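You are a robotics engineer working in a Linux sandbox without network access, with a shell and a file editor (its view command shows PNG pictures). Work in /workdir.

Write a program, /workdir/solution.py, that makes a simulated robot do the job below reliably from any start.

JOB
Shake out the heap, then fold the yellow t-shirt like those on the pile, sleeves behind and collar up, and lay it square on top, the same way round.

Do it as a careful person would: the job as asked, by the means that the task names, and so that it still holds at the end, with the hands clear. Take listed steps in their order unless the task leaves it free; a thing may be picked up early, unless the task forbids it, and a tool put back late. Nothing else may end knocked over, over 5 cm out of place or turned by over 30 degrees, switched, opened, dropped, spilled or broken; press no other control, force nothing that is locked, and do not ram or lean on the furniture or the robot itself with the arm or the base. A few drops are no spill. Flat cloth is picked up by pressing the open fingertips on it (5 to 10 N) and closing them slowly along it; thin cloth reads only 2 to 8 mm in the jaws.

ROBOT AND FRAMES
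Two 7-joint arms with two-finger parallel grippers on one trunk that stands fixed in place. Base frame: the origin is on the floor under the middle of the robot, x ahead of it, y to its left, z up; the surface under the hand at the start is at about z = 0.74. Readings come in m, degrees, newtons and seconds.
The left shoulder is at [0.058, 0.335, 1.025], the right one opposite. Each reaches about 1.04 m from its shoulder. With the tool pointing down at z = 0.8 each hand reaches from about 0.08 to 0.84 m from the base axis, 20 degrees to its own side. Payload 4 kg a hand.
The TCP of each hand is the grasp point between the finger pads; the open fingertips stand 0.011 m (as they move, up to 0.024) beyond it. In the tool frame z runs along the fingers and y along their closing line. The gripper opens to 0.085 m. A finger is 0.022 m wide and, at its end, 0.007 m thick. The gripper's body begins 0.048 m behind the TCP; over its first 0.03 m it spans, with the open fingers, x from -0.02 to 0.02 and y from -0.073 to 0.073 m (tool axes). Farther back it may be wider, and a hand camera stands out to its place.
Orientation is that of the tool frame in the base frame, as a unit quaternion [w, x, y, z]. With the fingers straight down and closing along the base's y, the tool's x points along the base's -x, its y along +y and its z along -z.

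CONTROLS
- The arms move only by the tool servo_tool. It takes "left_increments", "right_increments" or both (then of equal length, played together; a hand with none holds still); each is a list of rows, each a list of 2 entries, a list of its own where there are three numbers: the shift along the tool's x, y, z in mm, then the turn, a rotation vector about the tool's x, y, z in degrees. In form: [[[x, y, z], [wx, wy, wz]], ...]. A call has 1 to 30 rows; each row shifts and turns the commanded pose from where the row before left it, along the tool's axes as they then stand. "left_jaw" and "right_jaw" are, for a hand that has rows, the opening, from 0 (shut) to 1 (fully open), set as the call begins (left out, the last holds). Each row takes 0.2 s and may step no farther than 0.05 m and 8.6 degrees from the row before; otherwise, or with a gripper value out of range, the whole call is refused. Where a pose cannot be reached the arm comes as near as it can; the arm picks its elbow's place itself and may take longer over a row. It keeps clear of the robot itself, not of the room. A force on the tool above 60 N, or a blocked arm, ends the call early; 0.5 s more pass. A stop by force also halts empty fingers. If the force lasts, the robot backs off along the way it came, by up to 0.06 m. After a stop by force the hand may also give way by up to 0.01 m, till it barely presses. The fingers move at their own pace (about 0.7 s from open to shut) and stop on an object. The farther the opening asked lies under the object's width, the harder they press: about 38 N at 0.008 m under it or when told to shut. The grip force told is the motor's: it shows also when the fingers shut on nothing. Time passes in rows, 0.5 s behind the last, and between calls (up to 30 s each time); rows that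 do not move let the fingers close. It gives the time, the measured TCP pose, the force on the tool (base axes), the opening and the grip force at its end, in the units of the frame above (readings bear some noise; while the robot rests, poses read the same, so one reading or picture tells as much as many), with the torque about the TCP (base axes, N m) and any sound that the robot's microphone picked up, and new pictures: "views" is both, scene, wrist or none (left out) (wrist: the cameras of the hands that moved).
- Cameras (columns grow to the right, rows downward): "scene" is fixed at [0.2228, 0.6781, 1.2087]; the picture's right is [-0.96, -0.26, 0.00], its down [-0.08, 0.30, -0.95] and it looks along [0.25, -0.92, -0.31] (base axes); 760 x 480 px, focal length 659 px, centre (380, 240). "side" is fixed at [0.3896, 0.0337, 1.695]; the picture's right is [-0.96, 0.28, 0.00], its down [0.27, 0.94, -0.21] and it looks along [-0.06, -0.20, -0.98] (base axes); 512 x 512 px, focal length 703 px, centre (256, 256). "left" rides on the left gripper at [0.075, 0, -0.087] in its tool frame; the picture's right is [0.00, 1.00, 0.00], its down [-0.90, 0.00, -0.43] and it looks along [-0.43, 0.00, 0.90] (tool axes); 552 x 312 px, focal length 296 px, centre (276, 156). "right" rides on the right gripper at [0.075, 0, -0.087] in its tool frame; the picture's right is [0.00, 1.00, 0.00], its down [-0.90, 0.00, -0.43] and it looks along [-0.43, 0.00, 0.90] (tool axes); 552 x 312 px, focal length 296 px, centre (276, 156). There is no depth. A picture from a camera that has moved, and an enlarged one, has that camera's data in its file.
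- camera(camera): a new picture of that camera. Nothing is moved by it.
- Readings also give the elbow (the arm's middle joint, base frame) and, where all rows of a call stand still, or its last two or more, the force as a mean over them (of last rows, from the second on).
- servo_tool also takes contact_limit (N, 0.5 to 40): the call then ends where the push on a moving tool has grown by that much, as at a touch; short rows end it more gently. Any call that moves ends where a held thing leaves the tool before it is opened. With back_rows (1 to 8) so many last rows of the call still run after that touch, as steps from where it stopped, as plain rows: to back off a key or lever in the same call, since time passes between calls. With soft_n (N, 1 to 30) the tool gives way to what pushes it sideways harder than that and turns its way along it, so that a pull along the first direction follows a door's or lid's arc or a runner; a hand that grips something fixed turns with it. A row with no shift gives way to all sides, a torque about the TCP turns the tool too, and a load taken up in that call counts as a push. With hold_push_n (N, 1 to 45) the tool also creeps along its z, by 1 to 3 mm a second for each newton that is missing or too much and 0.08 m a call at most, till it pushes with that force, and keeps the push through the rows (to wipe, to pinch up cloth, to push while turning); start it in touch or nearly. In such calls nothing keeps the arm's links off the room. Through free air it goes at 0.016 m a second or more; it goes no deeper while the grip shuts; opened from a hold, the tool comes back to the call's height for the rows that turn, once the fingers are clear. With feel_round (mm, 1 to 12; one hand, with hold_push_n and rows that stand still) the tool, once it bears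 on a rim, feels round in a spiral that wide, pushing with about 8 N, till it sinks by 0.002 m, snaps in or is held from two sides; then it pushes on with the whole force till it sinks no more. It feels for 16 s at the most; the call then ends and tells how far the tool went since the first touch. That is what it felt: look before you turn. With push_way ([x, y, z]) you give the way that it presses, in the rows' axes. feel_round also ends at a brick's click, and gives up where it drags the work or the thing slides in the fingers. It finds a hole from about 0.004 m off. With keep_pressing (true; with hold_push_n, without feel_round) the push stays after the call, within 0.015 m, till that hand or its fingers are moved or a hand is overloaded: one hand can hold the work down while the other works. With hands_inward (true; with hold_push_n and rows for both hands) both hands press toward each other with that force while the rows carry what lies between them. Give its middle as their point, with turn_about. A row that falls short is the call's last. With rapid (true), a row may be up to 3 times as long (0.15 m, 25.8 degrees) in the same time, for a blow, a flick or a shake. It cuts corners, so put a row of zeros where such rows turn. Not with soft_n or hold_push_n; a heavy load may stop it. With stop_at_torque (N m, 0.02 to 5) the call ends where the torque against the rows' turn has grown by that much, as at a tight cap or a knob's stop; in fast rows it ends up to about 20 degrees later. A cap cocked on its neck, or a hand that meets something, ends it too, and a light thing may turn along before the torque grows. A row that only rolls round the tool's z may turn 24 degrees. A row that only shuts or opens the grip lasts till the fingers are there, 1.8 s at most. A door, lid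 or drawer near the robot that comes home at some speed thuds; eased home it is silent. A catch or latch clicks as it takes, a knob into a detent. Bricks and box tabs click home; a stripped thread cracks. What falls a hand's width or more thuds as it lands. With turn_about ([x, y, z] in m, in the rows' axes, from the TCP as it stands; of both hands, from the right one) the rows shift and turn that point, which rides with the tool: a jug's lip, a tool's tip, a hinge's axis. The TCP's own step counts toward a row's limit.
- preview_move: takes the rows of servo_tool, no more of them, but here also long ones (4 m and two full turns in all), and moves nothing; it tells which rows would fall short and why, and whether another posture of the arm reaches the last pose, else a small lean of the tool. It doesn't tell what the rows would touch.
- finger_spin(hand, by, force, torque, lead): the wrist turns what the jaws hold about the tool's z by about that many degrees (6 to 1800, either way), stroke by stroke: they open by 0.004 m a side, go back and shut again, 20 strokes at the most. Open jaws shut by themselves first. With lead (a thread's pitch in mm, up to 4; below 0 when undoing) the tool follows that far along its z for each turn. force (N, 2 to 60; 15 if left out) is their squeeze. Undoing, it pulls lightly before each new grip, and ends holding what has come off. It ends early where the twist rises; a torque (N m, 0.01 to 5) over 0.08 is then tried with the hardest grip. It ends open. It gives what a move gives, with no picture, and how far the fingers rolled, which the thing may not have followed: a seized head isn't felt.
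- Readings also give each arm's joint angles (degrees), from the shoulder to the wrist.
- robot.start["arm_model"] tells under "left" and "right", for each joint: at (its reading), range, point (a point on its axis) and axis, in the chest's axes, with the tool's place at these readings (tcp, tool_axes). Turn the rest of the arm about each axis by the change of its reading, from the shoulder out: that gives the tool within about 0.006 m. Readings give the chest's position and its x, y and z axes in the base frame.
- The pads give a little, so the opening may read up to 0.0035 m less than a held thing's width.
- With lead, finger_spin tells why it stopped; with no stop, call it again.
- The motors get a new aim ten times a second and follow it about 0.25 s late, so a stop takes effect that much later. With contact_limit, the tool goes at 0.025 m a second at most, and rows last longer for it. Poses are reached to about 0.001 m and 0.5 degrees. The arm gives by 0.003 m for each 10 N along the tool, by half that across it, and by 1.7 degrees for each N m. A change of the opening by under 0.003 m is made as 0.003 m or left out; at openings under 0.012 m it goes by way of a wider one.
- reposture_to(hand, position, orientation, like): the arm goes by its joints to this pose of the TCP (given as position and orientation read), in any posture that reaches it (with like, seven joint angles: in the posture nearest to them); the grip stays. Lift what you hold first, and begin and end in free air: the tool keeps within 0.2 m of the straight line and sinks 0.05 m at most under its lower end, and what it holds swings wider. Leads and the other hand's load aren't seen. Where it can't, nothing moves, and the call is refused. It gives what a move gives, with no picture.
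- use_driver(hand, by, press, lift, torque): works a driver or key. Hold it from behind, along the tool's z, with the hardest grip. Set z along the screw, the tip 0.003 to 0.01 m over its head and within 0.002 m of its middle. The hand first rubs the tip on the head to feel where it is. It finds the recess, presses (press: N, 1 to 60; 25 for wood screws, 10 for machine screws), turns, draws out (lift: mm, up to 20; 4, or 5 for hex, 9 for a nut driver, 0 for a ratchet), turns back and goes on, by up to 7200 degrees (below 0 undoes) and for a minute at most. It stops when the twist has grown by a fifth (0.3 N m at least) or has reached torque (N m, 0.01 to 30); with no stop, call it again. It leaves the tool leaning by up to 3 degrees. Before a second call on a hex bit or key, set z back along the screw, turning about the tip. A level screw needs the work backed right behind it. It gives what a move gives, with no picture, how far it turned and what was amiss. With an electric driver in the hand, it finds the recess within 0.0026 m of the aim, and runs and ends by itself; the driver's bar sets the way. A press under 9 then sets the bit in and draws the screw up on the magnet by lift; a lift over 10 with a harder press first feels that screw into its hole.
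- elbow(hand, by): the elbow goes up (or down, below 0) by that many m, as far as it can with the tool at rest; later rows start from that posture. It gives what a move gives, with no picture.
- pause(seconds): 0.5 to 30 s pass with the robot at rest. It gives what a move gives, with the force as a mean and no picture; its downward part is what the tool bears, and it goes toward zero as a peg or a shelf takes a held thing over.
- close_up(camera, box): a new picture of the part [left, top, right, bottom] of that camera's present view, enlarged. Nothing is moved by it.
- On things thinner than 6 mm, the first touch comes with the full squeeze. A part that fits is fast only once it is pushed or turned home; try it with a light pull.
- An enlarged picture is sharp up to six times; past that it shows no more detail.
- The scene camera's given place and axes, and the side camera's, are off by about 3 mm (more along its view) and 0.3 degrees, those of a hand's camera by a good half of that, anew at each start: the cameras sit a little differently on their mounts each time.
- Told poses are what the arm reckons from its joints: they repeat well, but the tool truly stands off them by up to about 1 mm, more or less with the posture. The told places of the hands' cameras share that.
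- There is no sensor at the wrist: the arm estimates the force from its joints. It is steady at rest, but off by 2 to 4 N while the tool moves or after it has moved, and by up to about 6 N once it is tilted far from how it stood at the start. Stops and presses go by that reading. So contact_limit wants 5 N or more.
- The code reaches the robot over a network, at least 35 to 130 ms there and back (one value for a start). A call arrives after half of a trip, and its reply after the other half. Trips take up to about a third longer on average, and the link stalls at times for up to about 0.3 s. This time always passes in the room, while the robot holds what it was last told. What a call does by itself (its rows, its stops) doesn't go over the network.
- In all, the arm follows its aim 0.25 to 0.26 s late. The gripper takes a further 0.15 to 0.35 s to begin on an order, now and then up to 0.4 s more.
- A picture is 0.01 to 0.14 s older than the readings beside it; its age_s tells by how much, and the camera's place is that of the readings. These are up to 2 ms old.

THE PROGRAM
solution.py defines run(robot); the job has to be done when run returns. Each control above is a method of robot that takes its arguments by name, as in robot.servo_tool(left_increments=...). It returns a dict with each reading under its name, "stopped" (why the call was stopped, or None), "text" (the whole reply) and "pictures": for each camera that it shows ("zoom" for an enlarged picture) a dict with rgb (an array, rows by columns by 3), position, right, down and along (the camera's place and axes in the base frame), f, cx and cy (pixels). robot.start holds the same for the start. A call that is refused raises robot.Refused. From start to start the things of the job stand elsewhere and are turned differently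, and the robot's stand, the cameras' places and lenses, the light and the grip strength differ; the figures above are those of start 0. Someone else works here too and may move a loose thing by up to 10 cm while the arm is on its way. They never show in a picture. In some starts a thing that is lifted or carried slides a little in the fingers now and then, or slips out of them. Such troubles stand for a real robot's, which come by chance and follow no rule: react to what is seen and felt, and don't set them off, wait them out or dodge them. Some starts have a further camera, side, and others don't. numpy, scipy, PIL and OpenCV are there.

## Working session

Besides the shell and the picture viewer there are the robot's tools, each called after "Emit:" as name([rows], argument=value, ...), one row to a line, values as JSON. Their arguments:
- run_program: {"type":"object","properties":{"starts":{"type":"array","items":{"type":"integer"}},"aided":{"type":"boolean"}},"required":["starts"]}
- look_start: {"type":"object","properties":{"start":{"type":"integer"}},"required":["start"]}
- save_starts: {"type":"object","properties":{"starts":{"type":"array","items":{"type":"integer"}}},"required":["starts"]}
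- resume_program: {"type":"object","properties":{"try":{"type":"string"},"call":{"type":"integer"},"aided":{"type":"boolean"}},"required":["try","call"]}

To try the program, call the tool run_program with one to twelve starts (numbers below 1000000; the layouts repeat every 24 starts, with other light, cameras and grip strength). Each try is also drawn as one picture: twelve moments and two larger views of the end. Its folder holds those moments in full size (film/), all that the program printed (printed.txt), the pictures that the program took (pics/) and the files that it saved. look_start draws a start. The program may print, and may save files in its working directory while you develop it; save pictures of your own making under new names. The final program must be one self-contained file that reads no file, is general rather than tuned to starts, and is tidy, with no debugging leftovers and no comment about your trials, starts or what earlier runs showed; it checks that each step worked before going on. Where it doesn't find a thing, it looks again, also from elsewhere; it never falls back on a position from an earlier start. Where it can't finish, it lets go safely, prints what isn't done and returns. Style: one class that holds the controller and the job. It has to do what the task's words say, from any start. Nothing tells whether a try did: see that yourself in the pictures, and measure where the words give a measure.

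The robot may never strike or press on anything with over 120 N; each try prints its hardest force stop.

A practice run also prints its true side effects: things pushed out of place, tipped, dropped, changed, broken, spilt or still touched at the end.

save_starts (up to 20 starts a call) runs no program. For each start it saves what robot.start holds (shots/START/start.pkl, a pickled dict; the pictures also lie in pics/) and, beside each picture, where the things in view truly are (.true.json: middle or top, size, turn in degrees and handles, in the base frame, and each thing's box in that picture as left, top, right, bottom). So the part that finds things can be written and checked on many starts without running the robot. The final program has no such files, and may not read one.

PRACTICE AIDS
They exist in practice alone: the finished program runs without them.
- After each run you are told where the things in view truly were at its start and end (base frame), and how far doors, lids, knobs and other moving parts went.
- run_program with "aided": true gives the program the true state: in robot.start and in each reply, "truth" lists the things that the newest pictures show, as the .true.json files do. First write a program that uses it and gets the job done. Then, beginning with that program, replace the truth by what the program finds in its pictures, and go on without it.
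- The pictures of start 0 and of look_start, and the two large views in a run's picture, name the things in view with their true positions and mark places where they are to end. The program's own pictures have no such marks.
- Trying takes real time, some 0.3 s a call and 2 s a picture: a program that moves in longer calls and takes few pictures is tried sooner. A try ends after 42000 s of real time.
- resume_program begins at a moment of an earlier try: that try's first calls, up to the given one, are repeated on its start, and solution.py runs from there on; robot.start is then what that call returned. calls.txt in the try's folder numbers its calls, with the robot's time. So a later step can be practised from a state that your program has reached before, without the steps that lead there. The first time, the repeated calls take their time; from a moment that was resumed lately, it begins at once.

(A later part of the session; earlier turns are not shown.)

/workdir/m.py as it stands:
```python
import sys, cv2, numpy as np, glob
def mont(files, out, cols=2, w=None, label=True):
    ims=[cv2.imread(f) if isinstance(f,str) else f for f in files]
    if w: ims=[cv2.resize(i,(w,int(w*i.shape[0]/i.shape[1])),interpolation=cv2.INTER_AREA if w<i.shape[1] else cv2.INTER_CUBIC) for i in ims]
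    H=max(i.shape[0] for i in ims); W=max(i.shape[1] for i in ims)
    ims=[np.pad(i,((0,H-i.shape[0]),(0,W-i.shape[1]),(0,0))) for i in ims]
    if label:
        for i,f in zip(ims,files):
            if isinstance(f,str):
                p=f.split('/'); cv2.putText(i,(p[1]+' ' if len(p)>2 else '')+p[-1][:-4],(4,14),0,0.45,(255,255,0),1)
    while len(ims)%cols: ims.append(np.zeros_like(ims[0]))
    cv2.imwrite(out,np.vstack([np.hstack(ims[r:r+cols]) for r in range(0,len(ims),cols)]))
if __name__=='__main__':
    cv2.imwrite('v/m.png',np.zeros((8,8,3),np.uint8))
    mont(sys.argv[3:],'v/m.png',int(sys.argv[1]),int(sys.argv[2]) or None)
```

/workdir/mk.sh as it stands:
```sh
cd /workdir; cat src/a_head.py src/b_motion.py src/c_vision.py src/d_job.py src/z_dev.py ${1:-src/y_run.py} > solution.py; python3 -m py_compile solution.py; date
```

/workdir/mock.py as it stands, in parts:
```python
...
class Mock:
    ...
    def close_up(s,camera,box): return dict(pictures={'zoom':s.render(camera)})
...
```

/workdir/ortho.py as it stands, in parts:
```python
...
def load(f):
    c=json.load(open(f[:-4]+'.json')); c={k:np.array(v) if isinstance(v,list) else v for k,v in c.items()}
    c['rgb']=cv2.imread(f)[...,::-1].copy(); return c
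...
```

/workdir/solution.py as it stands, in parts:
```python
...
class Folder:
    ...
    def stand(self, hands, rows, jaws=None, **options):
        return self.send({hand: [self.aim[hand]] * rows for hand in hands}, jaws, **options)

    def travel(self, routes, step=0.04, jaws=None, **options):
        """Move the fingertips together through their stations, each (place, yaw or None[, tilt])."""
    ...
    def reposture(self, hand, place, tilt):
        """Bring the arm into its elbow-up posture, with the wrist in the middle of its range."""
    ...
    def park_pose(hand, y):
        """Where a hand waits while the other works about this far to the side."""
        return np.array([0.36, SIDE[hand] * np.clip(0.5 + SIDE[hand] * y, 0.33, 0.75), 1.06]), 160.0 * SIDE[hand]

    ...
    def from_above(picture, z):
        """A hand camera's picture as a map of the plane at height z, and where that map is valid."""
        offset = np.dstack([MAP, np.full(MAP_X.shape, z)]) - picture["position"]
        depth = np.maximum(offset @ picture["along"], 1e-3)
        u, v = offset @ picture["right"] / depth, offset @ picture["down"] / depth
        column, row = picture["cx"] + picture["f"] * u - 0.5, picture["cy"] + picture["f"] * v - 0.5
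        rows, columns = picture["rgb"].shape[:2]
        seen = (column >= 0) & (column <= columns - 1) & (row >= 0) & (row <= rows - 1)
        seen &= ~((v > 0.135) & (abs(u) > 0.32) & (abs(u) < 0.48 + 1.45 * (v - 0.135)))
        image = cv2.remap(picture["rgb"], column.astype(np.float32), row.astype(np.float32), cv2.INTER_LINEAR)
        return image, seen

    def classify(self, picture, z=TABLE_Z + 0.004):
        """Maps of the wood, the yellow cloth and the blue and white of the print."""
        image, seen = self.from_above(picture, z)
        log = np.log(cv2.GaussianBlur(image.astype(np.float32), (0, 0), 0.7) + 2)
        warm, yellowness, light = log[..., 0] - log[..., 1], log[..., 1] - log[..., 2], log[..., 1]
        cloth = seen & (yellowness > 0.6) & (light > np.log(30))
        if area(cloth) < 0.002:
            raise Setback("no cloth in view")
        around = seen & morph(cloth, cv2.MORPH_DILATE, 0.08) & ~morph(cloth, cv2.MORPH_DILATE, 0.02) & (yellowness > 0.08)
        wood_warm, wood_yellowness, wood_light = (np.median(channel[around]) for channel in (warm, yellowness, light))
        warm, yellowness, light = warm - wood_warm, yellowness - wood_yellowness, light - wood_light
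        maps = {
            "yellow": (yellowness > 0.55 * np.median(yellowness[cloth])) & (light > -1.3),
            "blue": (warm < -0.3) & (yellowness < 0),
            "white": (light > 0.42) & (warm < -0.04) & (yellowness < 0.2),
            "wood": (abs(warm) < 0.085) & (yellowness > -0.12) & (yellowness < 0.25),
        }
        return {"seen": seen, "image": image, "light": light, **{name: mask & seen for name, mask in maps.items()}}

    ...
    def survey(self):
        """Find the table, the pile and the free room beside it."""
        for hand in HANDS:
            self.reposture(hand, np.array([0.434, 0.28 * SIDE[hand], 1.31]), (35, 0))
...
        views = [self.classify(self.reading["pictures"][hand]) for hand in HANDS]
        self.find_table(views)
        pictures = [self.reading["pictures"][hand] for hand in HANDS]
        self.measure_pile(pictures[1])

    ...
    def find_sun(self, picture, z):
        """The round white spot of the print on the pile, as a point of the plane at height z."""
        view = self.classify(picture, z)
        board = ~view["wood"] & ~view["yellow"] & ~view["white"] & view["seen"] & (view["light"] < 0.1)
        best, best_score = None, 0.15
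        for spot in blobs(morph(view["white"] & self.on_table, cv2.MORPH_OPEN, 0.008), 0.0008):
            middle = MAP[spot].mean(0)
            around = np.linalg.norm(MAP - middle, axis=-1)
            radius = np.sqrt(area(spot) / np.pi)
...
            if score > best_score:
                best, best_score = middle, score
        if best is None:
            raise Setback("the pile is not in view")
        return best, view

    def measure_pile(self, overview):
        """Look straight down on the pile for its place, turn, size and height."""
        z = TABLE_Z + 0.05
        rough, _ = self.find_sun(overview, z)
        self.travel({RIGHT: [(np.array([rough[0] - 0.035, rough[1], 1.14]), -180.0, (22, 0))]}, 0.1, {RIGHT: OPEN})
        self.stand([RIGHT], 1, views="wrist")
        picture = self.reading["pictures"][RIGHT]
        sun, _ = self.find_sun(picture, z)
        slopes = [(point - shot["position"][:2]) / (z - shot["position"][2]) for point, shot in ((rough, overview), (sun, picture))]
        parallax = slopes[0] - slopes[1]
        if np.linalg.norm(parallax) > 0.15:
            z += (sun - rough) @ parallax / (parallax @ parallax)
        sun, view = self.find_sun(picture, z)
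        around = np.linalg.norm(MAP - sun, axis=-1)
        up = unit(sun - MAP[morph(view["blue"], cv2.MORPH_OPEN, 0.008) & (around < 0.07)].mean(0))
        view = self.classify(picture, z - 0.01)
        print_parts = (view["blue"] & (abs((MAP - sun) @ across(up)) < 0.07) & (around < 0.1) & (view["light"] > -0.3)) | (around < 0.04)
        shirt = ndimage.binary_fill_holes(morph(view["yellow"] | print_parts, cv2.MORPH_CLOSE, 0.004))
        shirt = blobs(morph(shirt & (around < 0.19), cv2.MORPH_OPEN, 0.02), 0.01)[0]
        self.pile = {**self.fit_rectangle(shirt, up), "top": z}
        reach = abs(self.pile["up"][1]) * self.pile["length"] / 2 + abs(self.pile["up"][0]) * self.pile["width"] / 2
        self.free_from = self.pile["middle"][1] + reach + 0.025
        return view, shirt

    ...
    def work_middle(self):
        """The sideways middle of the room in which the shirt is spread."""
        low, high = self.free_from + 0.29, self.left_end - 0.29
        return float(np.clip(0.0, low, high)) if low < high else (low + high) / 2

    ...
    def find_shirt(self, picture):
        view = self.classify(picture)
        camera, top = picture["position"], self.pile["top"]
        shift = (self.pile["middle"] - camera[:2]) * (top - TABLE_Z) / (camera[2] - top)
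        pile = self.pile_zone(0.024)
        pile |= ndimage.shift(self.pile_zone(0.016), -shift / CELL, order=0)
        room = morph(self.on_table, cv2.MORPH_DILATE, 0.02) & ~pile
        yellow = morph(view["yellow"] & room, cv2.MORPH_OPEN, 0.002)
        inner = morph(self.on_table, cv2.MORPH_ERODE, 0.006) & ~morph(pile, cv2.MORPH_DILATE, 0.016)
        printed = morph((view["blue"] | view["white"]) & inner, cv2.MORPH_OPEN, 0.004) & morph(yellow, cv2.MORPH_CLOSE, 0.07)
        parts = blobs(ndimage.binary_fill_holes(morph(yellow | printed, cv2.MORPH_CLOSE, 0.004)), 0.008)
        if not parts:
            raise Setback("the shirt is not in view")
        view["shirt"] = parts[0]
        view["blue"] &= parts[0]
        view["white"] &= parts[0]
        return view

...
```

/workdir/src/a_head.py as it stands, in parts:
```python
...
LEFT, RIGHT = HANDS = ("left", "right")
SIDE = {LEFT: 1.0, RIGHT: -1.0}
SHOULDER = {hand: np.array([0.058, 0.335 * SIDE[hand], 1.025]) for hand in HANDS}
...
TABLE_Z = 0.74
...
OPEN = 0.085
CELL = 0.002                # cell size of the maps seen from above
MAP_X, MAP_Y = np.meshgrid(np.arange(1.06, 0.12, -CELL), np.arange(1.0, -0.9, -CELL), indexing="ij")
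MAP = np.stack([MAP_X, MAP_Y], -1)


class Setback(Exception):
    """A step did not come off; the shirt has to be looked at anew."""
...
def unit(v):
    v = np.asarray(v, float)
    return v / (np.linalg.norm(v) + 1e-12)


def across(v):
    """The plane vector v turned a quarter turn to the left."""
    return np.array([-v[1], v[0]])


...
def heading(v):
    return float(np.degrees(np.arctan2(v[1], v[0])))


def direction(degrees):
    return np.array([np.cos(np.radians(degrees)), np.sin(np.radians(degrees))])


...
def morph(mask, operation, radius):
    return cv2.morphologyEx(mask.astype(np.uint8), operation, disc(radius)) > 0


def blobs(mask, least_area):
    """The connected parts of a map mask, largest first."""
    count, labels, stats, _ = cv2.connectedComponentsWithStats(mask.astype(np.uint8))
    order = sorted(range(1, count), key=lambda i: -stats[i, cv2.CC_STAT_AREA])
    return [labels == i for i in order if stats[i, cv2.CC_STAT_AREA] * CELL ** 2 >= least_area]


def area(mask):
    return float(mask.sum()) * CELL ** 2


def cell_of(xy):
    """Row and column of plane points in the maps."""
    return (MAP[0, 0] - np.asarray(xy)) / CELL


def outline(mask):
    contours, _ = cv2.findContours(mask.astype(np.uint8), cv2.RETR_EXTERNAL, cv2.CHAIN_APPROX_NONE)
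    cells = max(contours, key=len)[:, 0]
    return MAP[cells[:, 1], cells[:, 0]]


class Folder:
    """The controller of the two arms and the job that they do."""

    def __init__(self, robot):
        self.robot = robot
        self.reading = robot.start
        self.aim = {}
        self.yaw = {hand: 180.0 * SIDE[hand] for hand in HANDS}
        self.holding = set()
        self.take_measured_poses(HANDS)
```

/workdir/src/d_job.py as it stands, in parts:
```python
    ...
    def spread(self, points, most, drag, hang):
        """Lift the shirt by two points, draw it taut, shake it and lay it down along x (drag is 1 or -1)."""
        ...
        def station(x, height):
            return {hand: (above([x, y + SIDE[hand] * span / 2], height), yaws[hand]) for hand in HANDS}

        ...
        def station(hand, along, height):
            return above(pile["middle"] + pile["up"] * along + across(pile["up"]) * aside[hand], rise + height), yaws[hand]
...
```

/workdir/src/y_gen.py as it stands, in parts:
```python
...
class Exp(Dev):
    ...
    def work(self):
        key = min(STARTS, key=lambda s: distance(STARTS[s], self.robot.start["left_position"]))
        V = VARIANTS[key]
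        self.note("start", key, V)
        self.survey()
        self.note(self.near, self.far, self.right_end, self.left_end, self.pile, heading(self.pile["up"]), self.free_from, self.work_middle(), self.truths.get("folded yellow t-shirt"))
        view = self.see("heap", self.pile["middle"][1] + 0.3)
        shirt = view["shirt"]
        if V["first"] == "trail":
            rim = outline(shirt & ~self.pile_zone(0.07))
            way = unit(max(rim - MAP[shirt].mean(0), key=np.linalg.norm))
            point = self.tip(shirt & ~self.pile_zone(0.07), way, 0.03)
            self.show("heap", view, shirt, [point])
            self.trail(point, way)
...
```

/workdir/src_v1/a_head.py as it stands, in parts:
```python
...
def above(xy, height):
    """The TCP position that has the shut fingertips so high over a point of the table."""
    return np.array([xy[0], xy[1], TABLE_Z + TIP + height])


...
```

```bash
cd /workdir && python3 - <<'E'
import json
for f in ['029_left','031_zoom']:
    j=json.load(open(f'runs/009_start18/pics/{f}.json')); print({k:j[k] for k in j if k in('along','right','f','cx','cy','box')})
E
cat > src/c_vision.py <<'E'

    # ------------------------------------------------------------------ seeing

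    @staticmethod
    def from_above(picture, z):
        """A hand camera's picture as a map of the plane at height z, and where that map is valid."""
        offset = np.dstack([MAP, np.full(MAP.shape[:2], z)]) - picture["position"]
        depth = np.maximum(offset @ picture["along"], 1e-3)
        u, v = offset @ picture["right"] / depth, offset @ picture["down"] / depth
        column, row = picture["cx"] + picture["f"] * u - 0.5, picture["cy"] + picture["f"] * v - 0.5
        rows, columns = picture["rgb"].shape[:2]
        seen = (column >= 0) & (column <= columns - 1) & (row >= 0) & (row <= rows - 1)
        seen &= ~((v > 0.135) & (abs(u) > 0.32) & (abs(u) < 0.48 + 1.45 * (v - 0.135)))
        pixels_per_cell = CELL * picture["f"] / (picture["position"][2] - z)
        smooth = cv2.GaussianBlur(picture["rgb"], (0, 0), 0.35 * pixels_per_cell)
        return cv2.remap(smooth, column.astype(np.float32), row.astype(np.float32), cv2.INTER_LINEAR), seen

    def classify(self, picture, z=TABLE_Z + 0.004):
        """Maps of the wood, the yellow cloth and the blue and white of the print."""
        image, seen = self.from_above(picture, z)
        log = np.log(cv2.GaussianBlur(image.astype(np.float32), (0, 0), 0.6) + 2)
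        warm, yellowness, light = log[..., 0] - log[..., 1], log[..., 1] - log[..., 2], log[..., 1]
        cloth = seen & (yellowness > 0.6) & (light > np.log(30))
        if area(cloth) < 0.002:
            raise Setback("no cloth in view")
        around = seen & morph(cloth, cv2.MORPH_DILATE, 0.08) & ~morph(cloth, cv2.MORPH_DILATE, 0.02) & (yellowness > 0.08)
        wood_warm, wood_yellowness, wood_light = (np.median(channel[around]) for channel in (warm, yellowness, light))
        warm, yellowness, light = warm - wood_warm, yellowness - wood_yellowness, light - wood_light
        maps = {
            "yellow": (yellowness > 0.55 * np.median(yellowness[cloth])) & (light > -1.3),
            "blue": (warm < -0.3) & (yellowness < 0),
            "white": (light > 0.42) & (warm < -0.04) & (yellowness < 0.2),
            "wood": (abs(warm) < 0.085) & (yellowness > -0.12) & (yellowness < 0.25),
        }
        return {"seen": seen, "image": image, "light": light, **{name: mask & seen for name, mask in maps.items()}}

    def picture_from(self, hand, station):
        """A picture by one hand's camera, with the other hand out of the way."""
        other = OTHER[hand]
        self.travel({hand: [station], other: [self.park_pose(other, station[0][1])]}, 0.11, dict.fromkeys(HANDS, OPEN))
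        self.stand([hand], 1, views="wrist")
        return self.reading["pictures"][hand]

    def enlarge(self, hand, picture, points, z):
        """A close-up of the part of a picture in which these points of the plane at height z lie."""
        offset = np.c_[points, np.full(len(points), z)] - picture["position"]
        pixels = picture["f"] * np.c_[offset @ picture["right"], offset @ picture["down"]] / (offset @ picture["along"])[:, None]
        pixels += [picture["cx"], picture["cy"]]
        full = np.array(picture["rgb"].shape[1::-1])
        size = full * np.clip(((np.ptp(pixels, axis=0) + 16) / full).max(), 0.3, 1)
        corner = np.clip((pixels.min(0) + pixels.max(0) - size) / 2, 0, full - size)
        box = [int(value) for value in (*corner, *(corner + size))]
        return self.robot.close_up(camera=hand, box=box)["pictures"]["zoom"]

    def survey(self):
        """Find the table, the pile and the free room beside it."""
        for hand in HANDS:
            self.reposture(hand, np.array([0.434, 0.28 * SIDE[hand], 1.31]), (35, 0))
        self.stand(HANDS, 1, dict.fromkeys(HANDS, OPEN), views="wrist")
        pictures = self.reading["pictures"]
        self.find_table([self.classify(pictures[hand]) for hand in HANDS])
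        self.measure_pile(pictures[RIGHT])

    def find_table(self, views):
        x, y = MAP[..., 0], MAP[..., 1]
        seen = views[0]["seen"] | views[1]["seen"]
        yellow = views[0]["yellow"] | views[1]["yellow"]
        top = views[0]["wood"] | views[1]["wood"] | yellow
        known = seen & (top | ~morph(yellow, cv2.MORPH_DILATE, 0.06))
        row, column = np.median(np.argwhere(morph(yellow, cv2.MORPH_OPEN, 0.01)), axis=0).astype(int)

        def extent(window, axis, middle):
            share = (top & window).sum(axis) / np.maximum((known & window).sum(axis), 1)
            gaps = np.flatnonzero(ndimage.median_filter(share, 5) < 0.5)
            return gaps[gaps < middle].max(initial=0), gaps[gaps > middle].min(initial=len(share) - 1)

        self.far, self.near = x[extent(abs(y - y[row, column]) < 0.4, 1, row), 0]
        self.left_end, self.right_end = y[0, extent((x > self.near + 0.02) & (x < self.near + 0.28), 0, column)]
        self.on_table = (x > self.near) & (x < self.far) & (y > self.right_end) & (y < self.left_end)

    def find_sun(self, picture, z):
        """The round white spot of the print on the pile, as a point of the plane at height z."""
        view = self.classify(picture, z)
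        board = ~view["wood"] & ~view["yellow"] & ~view["white"] & view["seen"] & (view["light"] < 0.1)
        best, best_score = None, 0.15
        for spot in blobs(morph(view["white"] & self.on_table, cv2.MORPH_OPEN, 0.008), 0.0008):
            middle = MAP[spot].mean(0)
            around = np.linalg.norm(MAP - middle, axis=-1)
            radius = np.sqrt(area(spot) / np.pi)
            roundness = spot[around < radius].mean()
            cloth = (view["yellow"] | view["blue"])[(around > radius + 0.008) & (around < 0.06)].mean()
            score = roundness ** 4 * cloth ** 2 * min(4 * board[(around > 0.1) & (around < 0.14)].mean(), 1)
            if score > best_score:
                best, best_score = middle, score
        if best is None:
            raise Setback("the pile is not in view")
        return best, view

    @staticmethod
    def over_pile(point):
        """From here the right hand's camera looks straight down on a point."""
        return np.array([point[0] - 0.04, point[1], 1.15]), -180.0, (22, 0)

    def measure_pile(self, overview):
        """Look straight down on the pile for its place, turn, size and height."""
        z = TABLE_Z + 0.05
        rough, _ = self.find_sun(overview, z)
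        picture = self.picture_from(RIGHT, self.over_pile(rough))
        sun, _ = self.find_sun(picture, z)
        slopes = [(point - shot["position"][:2]) / (z - shot["position"][2]) for point, shot in ((rough, overview), (sun, picture))]
        parallax = slopes[0] - slopes[1]
        if np.linalg.norm(parallax) > 0.15:
            z += (sun - rough) @ parallax / (parallax @ parallax)
        sun, view = self.find_sun(picture, z)
        around = np.linalg.norm(MAP - sun, axis=-1)
        up = unit(sun - MAP[morph(view["blue"], cv2.MORPH_OPEN, 0.008) & (around < 0.07)].mean(0))
        view = self.classify(picture, z - 0.012)
        print_parts = (view["blue"] & (abs((MAP - sun) @ across(up)) < 0.07) & (around < 0.1) & (view["light"] > -0.3)) | (around < 0.04)
        shirt = ndimage.binary_fill_holes(morph(view["yellow"] | print_parts, cv2.MORPH_CLOSE, 0.004))
        shirt = blobs(morph(shirt & (around < 0.19), cv2.MORPH_OPEN, 0.02), 0.01)[0]
        self.pile, self.pile_top = fit_rectangle(shirt, up), z

    def work_middle(self):
        """The sideways middle of the room in which the shirt is spread."""
        low, high = self.pile.corners()[:, 1].max() + 0.275, self.left_end - 0.26
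        return float(np.clip(0.0, low, high)) if low < high else (low + high) / 2

    def look(self, y=None):
        """See the shirt from above, first in the whole table and then enlarged."""
        y = self.work_middle() if y is None else y
        hand = LEFT if y > 0 else RIGHT
        y = np.clip(y, SHOULDER[hand][1] - 0.22, SHOULDER[hand][1] + 0.22)
        picture = self.picture_from(hand, (np.array([max(self.near + 0.075, 0.32), y, 1.32]), 180.0 * SIDE[hand], (30, 0)))
        whole = self.find_shirt(picture)
        return self.find_shirt(self.enlarge(hand, picture, outline(whole["shirt"]), TABLE_Z))

    def find_shirt(self, picture):
        view = self.classify(picture)
        camera = picture["position"]
        shift = (self.pile.middle - camera[:2]) * (self.pile_top - TABLE_Z) / (camera[2] - self.pile_top)
        pile = self.pile.covers(MAP, 0.022) | self.pile.covers(MAP - shift, 0.014)
        room = morph(self.on_table, cv2.MORPH_DILATE, 0.02) & ~pile
        yellow = morph(view["yellow"] & room, cv2.MORPH_OPEN, 0.002)
        inner = morph(self.on_table, cv2.MORPH_ERODE, 0.006) & ~morph(pile, cv2.MORPH_DILATE, 0.016)
        printed = morph((view["blue"] | view["white"]) & inner, cv2.MORPH_OPEN, 0.004) & morph(yellow, cv2.MORPH_CLOSE, 0.07)
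        parts = blobs(ndimage.binary_fill_holes(morph(yellow | printed, cv2.MORPH_CLOSE, 0.004)), 0.008)
        if not parts:
            raise Setback("the shirt is not in view")
        return {**view, "shirt": parts[0], "blue": view["blue"] & parts[0], "white": view["white"] & parts[0]}

    def find_hem(self, view):
        """The shirt as a rectangle from its hem up, if a straight stitched edge with two square corners shows."""
        rim, cloth = outline(view["shirt"]), MAP[view["shirt"]]
        best, best_seam = None, 0.012
        for up in map(direction, np.arange(0, 360, 3)):
            along, aside = rim @ up, rim @ across(up)
            edge = along < along.min() + 0.016
            if np.ptp(aside[edge]) < 0.75 * SHIRT_WIDTH or edge.sum() * CELL < 0.55 * SHIRT_WIDTH:
                continue
            depth = cloth @ up - along.min()
            bands = [cloth[abs(depth - at) < CELL] @ across(up) for at in (0.035, 0.06, 0.085)]
            if not all(len(band) and abs(np.ptp(band) - SHIRT_WIDTH) < 0.04 for band in bands):
                continue
            left, right = np.median([band.max() for band in bands]), np.median([band.min() for band in bands])
            edge &= (aside < left - 0.03) & (aside > right + 0.03)
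            up_fitted = unit(up - across(up) * np.polyfit(aside[edge], along[edge], 1)[0])
            seam = self.seam_depth(view, rim[edge], up_fitted)
            if seam > best_seam:
                start = up * np.median(along[edge]) + across(up) * (left + right) / 2
                length = ((rim - start) @ up_fitted).max()
                best, best_seam = Rectangle(start + up_fitted * length / 2, up_fitted, length, left - right), seam
        return best

    @staticmethod
    def seam_depth(view, edge, inward):
        """How much darker than its surroundings a line of stitches along an edge is."""
        places = edge[:, None] + np.arange(0.004, 0.031, 0.001)[:, None] * inward
        profile = np.median(sample(view["light"], places), axis=0)
        return float((np.minimum(profile[:-8], profile[8:]) - profile[4:-4]).max())
E
python3 - <<'E'
a=open('/workdir/src/a_head.py').read()
a=a.replace('''SIDE = {''','''OTHER = {LEFT: RIGHT, RIGHT: LEFT}
SIDE = {''')
a=a.replace('''MAP_X, MAP_Y = np.meshgrid(np.arange(1.06, 0.12, -CELL), np.arange(1.0, -0.9, -CELL), indexing="ij")
MAP = np.stack([MAP_X, MAP_Y], -1)
''','''MAP = np.stack(np.meshgrid(np.arange(1.06, 0.12, -CELL), np.arange(1.0, -0.9, -CELL), indexing="ij"), -1)

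SHIRT_WIDTH, SHIRT_LENGTH, SLEEVE_SPAN = 0.29, 0.375, 0.445
''')
a=a.replace('''class Folder:''','''def sample(values, places):
    """A map's values at plane points."""
    return ndimage.map_coordinates(values, np.moveaxis(cell_of(places), -1, 0), order=1, mode="nearest")


def tip(mask, way, depth=0.035):
    """The middle of the part of a mask that reaches farthest along a direction."""
    end = mask & (MAP @ way > (MAP[mask] @ way).max() - depth)
    return MAP[max(blobs(end, 0), key=lambda part: (MAP[part] @ way).max())].mean(0)


class Rectangle:
    """A shirt's place on the table; up points to its collar."""
    def __init__(self, middle, up, length, width):
        self.middle, self.up, self.length, self.width = middle, up, length, width
    def local(self, points):
        return (points - self.middle) @ self.up, (points - self.middle) @ across(self.up)
    def point(self, along, aside):
        return self.middle + self.up * along + across(self.up) * aside
    def corners(self):
        return np.array([self.point(a * self.length / 2, b * self.width / 2) for a, b in ((1, 1), (1, -1), (-1, -1), (-1, 1))])
    def covers(self, points, margin):
        along, aside = self.local(points)
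        return (abs(along) < self.length / 2 + margin) & (abs(aside) < self.width / 2 + margin)
    def __repr__(self):
        return f"R({self.middle.round(3)} {heading(self.up):.1f} L{self.length:.3f} W{self.width:.3f})"


def fit_rectangle(mask, up):
    """The rectangle that the outline of a folded shirt follows; up is roughly the way to its collar."""
    points, middle = outline(mask), MAP[mask].mean(0)
    for _ in range(4):
        along, aside = (points - middle) @ up, (points - middle) @ across(up)
        flanks = [(abs(along) < 0.32 * np.ptp(along)) & (aside * sign > 0) for sign in (1, -1)]
        ends = [(abs(aside) < 0.065) & (along * sign > 0) for sign in (1, -1)]
        slants = [np.polyfit(along[side], aside[side], 1)[0] for side in flanks]
        slants.append(-np.polyfit(aside[ends[1]], along[ends[1]], 1)[0])
        left, right = np.percentile(aside[flanks[0]], 85), np.percentile(aside[flanks[1]], 15)
        top, bottom = np.percentile(along[ends[0]], 90), np.percentile(along[ends[1]], 20)
        middle = middle + up * (top + bottom) / 2 + across(up) * (left + right) / 2
        up = unit(up + across(up) * np.mean(slants))
    return Rectangle(middle, up, top - bottom, left - right)


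class Folder:''')
open('/workdir/src/a_head.py','w').write(a)
E
echo > src/d_job.py; sh mk.sh; cat > off.py <<'E'
"""offline: rebuild views of earlier runs"""
import pickle, glob, re, numpy as np, cv2, os
from ortho import load
import solution as S
def folder(run):
    st=pickle.load(open(sorted(glob.glob(f'runs/{run}/k*.pkl'))[0],'rb'))['state']
    f=S.Folder.__new__(S.Folder); vars(f).update({k:st[k] for k in('near','far','left_end','right_end')})
    p=st['pile']
    f.pile=S.Rectangle(np.array(p['middle']),np.array(p['up']),p['length'],p['width']); f.pile_top=st.get('pile_top',0.79)
    x,y=S.MAP[...,0],S.MAP[...,1]; f.on_table=(x>f.near)&(x<f.far)&(y>f.right_end)&(y<f.left_end)
    return f
def looks(run):
    """(number, wide picture, [zooms])"""
    out=[]
    for p in sorted(glob.glob(f'runs/{run}/pics/*.png')):
        n=int(os.path.basename(p)[:3])
        if n<8 or 'scene' in p or 'side' in p: continue
        if 'zoom' in p:
            if out: out[-1][2].append(p)
        else: out.append((n,p,[]))
    return out
E
cat > t3.py <<'E'
from off import *
from m import mont
import time
ims=[]
for s in [2,3,4,6,8,12,13,16,18,21,22,11]:
    run=f'009_start{s}'; f=folder(run); line=f'{s}: pile {f.pile.length:.3f} {f.pile.width:.3f}'
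    for n,w,z in looks(run)[:6]:
        if not z: continue
        v=f.find_shirt(load(z[0] if len(z)==1 else w)); 
        seams=[]; o=f.seam_depth; f.seam_depth=lambda *a:(seams.append(o(*a)),seams[-1])[1]
        h=f.find_hem(v); del f.seam_depth
        line+=f" | {n}{'z' if len(z)==1 else ''} "+(f"W{h.width:.3f} L{h.length:.3f} {S.heading(h.up):.0f}" if h else '-')+(f" s{max(seams):.3f}" if seams else '')
    print(line)
E
time python3 t3.py
```

```text
{'right': [-0.0007, -1.0, -0.0063], 'along': [0.081, 0.0063, -0.9967], 'f': 296.0, 'cx': 276.0, 'cy': 156.0}
{'right': [-0.0008, -1.0, -0.0063], 'along': [0.0809, 0.0063, -0.9967], 'f': 710.5, 'cx': 280.8, 'cy': 192.0}
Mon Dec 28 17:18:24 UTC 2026
2: pile 0.176 0.168 | 10z - | 30z W0.286 L0.261 180 s0.079 | 49 W0.303 L0.411 -22 s0.019
3: pile 0.179 0.172 | 10z - | 29z W0.283 L0.264 175 s0.092 | 50 - s0.010 | 69 W0.281 L0.369 -171 s0.064
4: pile 0.177 0.170 | 10z - | 29 W0.284 L0.270 172 s0.068 | 51 - s0.007 | 71 W0.290 L0.389 -78 s0.073
6: pile 0.176 0.168 | 10z - | 29 - | 44 - | 64z W0.282 L0.275 179 s0.089 | 82 - s-0.001 | 101 W0.272 L0.350 94 s0.019
8: pile 0.179 0.171 | 10z - | 23z - | 42z W0.304 L0.264 5 s0.025 | 61 W0.276 L0.304 178 s0.105 | 80 - s-0.006
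12: pile 0.176 0.167 | 10z - | 29z W0.287 L0.257 180 s0.101 | 49 W0.300 L0.403 -22 s0.012 | 70 W0.274 L0.382 99 s0.057
13: pile 0.176 0.168 | 10z - | 26z - | 46 - | 66 W0.280 L0.371 78 s0.033 | 86 W0.284 L0.381 0 s0.058
16: pile 0.177 0.169 | 10z - | 26z - s-0.001 | 45 - | 65 W0.273 L0.358 83 s0.071 | 85 W0.288 L0.384 -0 s0.086 | 105 W0.284 L0.377 -81 s0.075
18: pile 0.172 0.163 | 10z - | 29z W0.282 L0.260 177 s0.084 | 49 W0.287 L0.382 175 s0.018 | 69 W0.291 L0.375 -178 s0.063
21: pile 0.177 0.170 | 10z - | 26z - | 46 - | 66 W0.269 L0.345 77 s0.056 | 86z - | 103 W0.280 L0.371 98 s0.065
22: pile 0.178 0.171 | 10z - | 30z W0.282 L0.264 177 s0.103 | 50 W0.293 L0.371 -179 s0.026
11: pile 0.175 0.168 | 10z - | 26z - | 31z - | 36z - | 41z - | 46z -
real	0m8.505s
user	0m8.281s
sys	0m0.413s
```

```bash
cd /workdir && cat > t4.py <<'E'
from off import *
from m import mont
ims=[]
for s in [2,18,22]:
    run=f'009_start{s}'; f=folder(run)
    p=load(f'runs/{run}/pics/007_right.png'); img,seen=f.from_above(p,0.778)
    img=cv2.resize(img[...,::-1],None,fx=3,fy=3,interpolation=cv2.INTER_CUBIC)
    px=lambda q:(S.cell_of(q)[...,::-1]*3+1).round().astype(np.int32)
    cv2.polylines(img,[px(f.pile.corners())],True,(0,255,0),1)
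    l=[l for l in open(f'runs/{run}/log.txt') if 'folded yellow' in l][0]; t=eval(l[l.index("{'name'"):])
    cv2.polylines(img,[px(S.Rectangle(np.array(t['centre'][:2]),S.direction(t['yaw']+90),0.199,0.18).corners())],True,(0,0,255),1)
    c=px(f.pile.middle); ims.append(img[c[1]-200:c[1]+200,c[0]-276:c[0]+276][44:356])
for s,n in [(2,'050'),(3,'051'),(12,'050')]:
    z=[l for l in looks(f'009_start{s}')][2][2]; ims.append(cv2.imread(z[0]))
mont(ims,'v/m.png',3)
E
python3 t4.py
```

```text
(no output)
```

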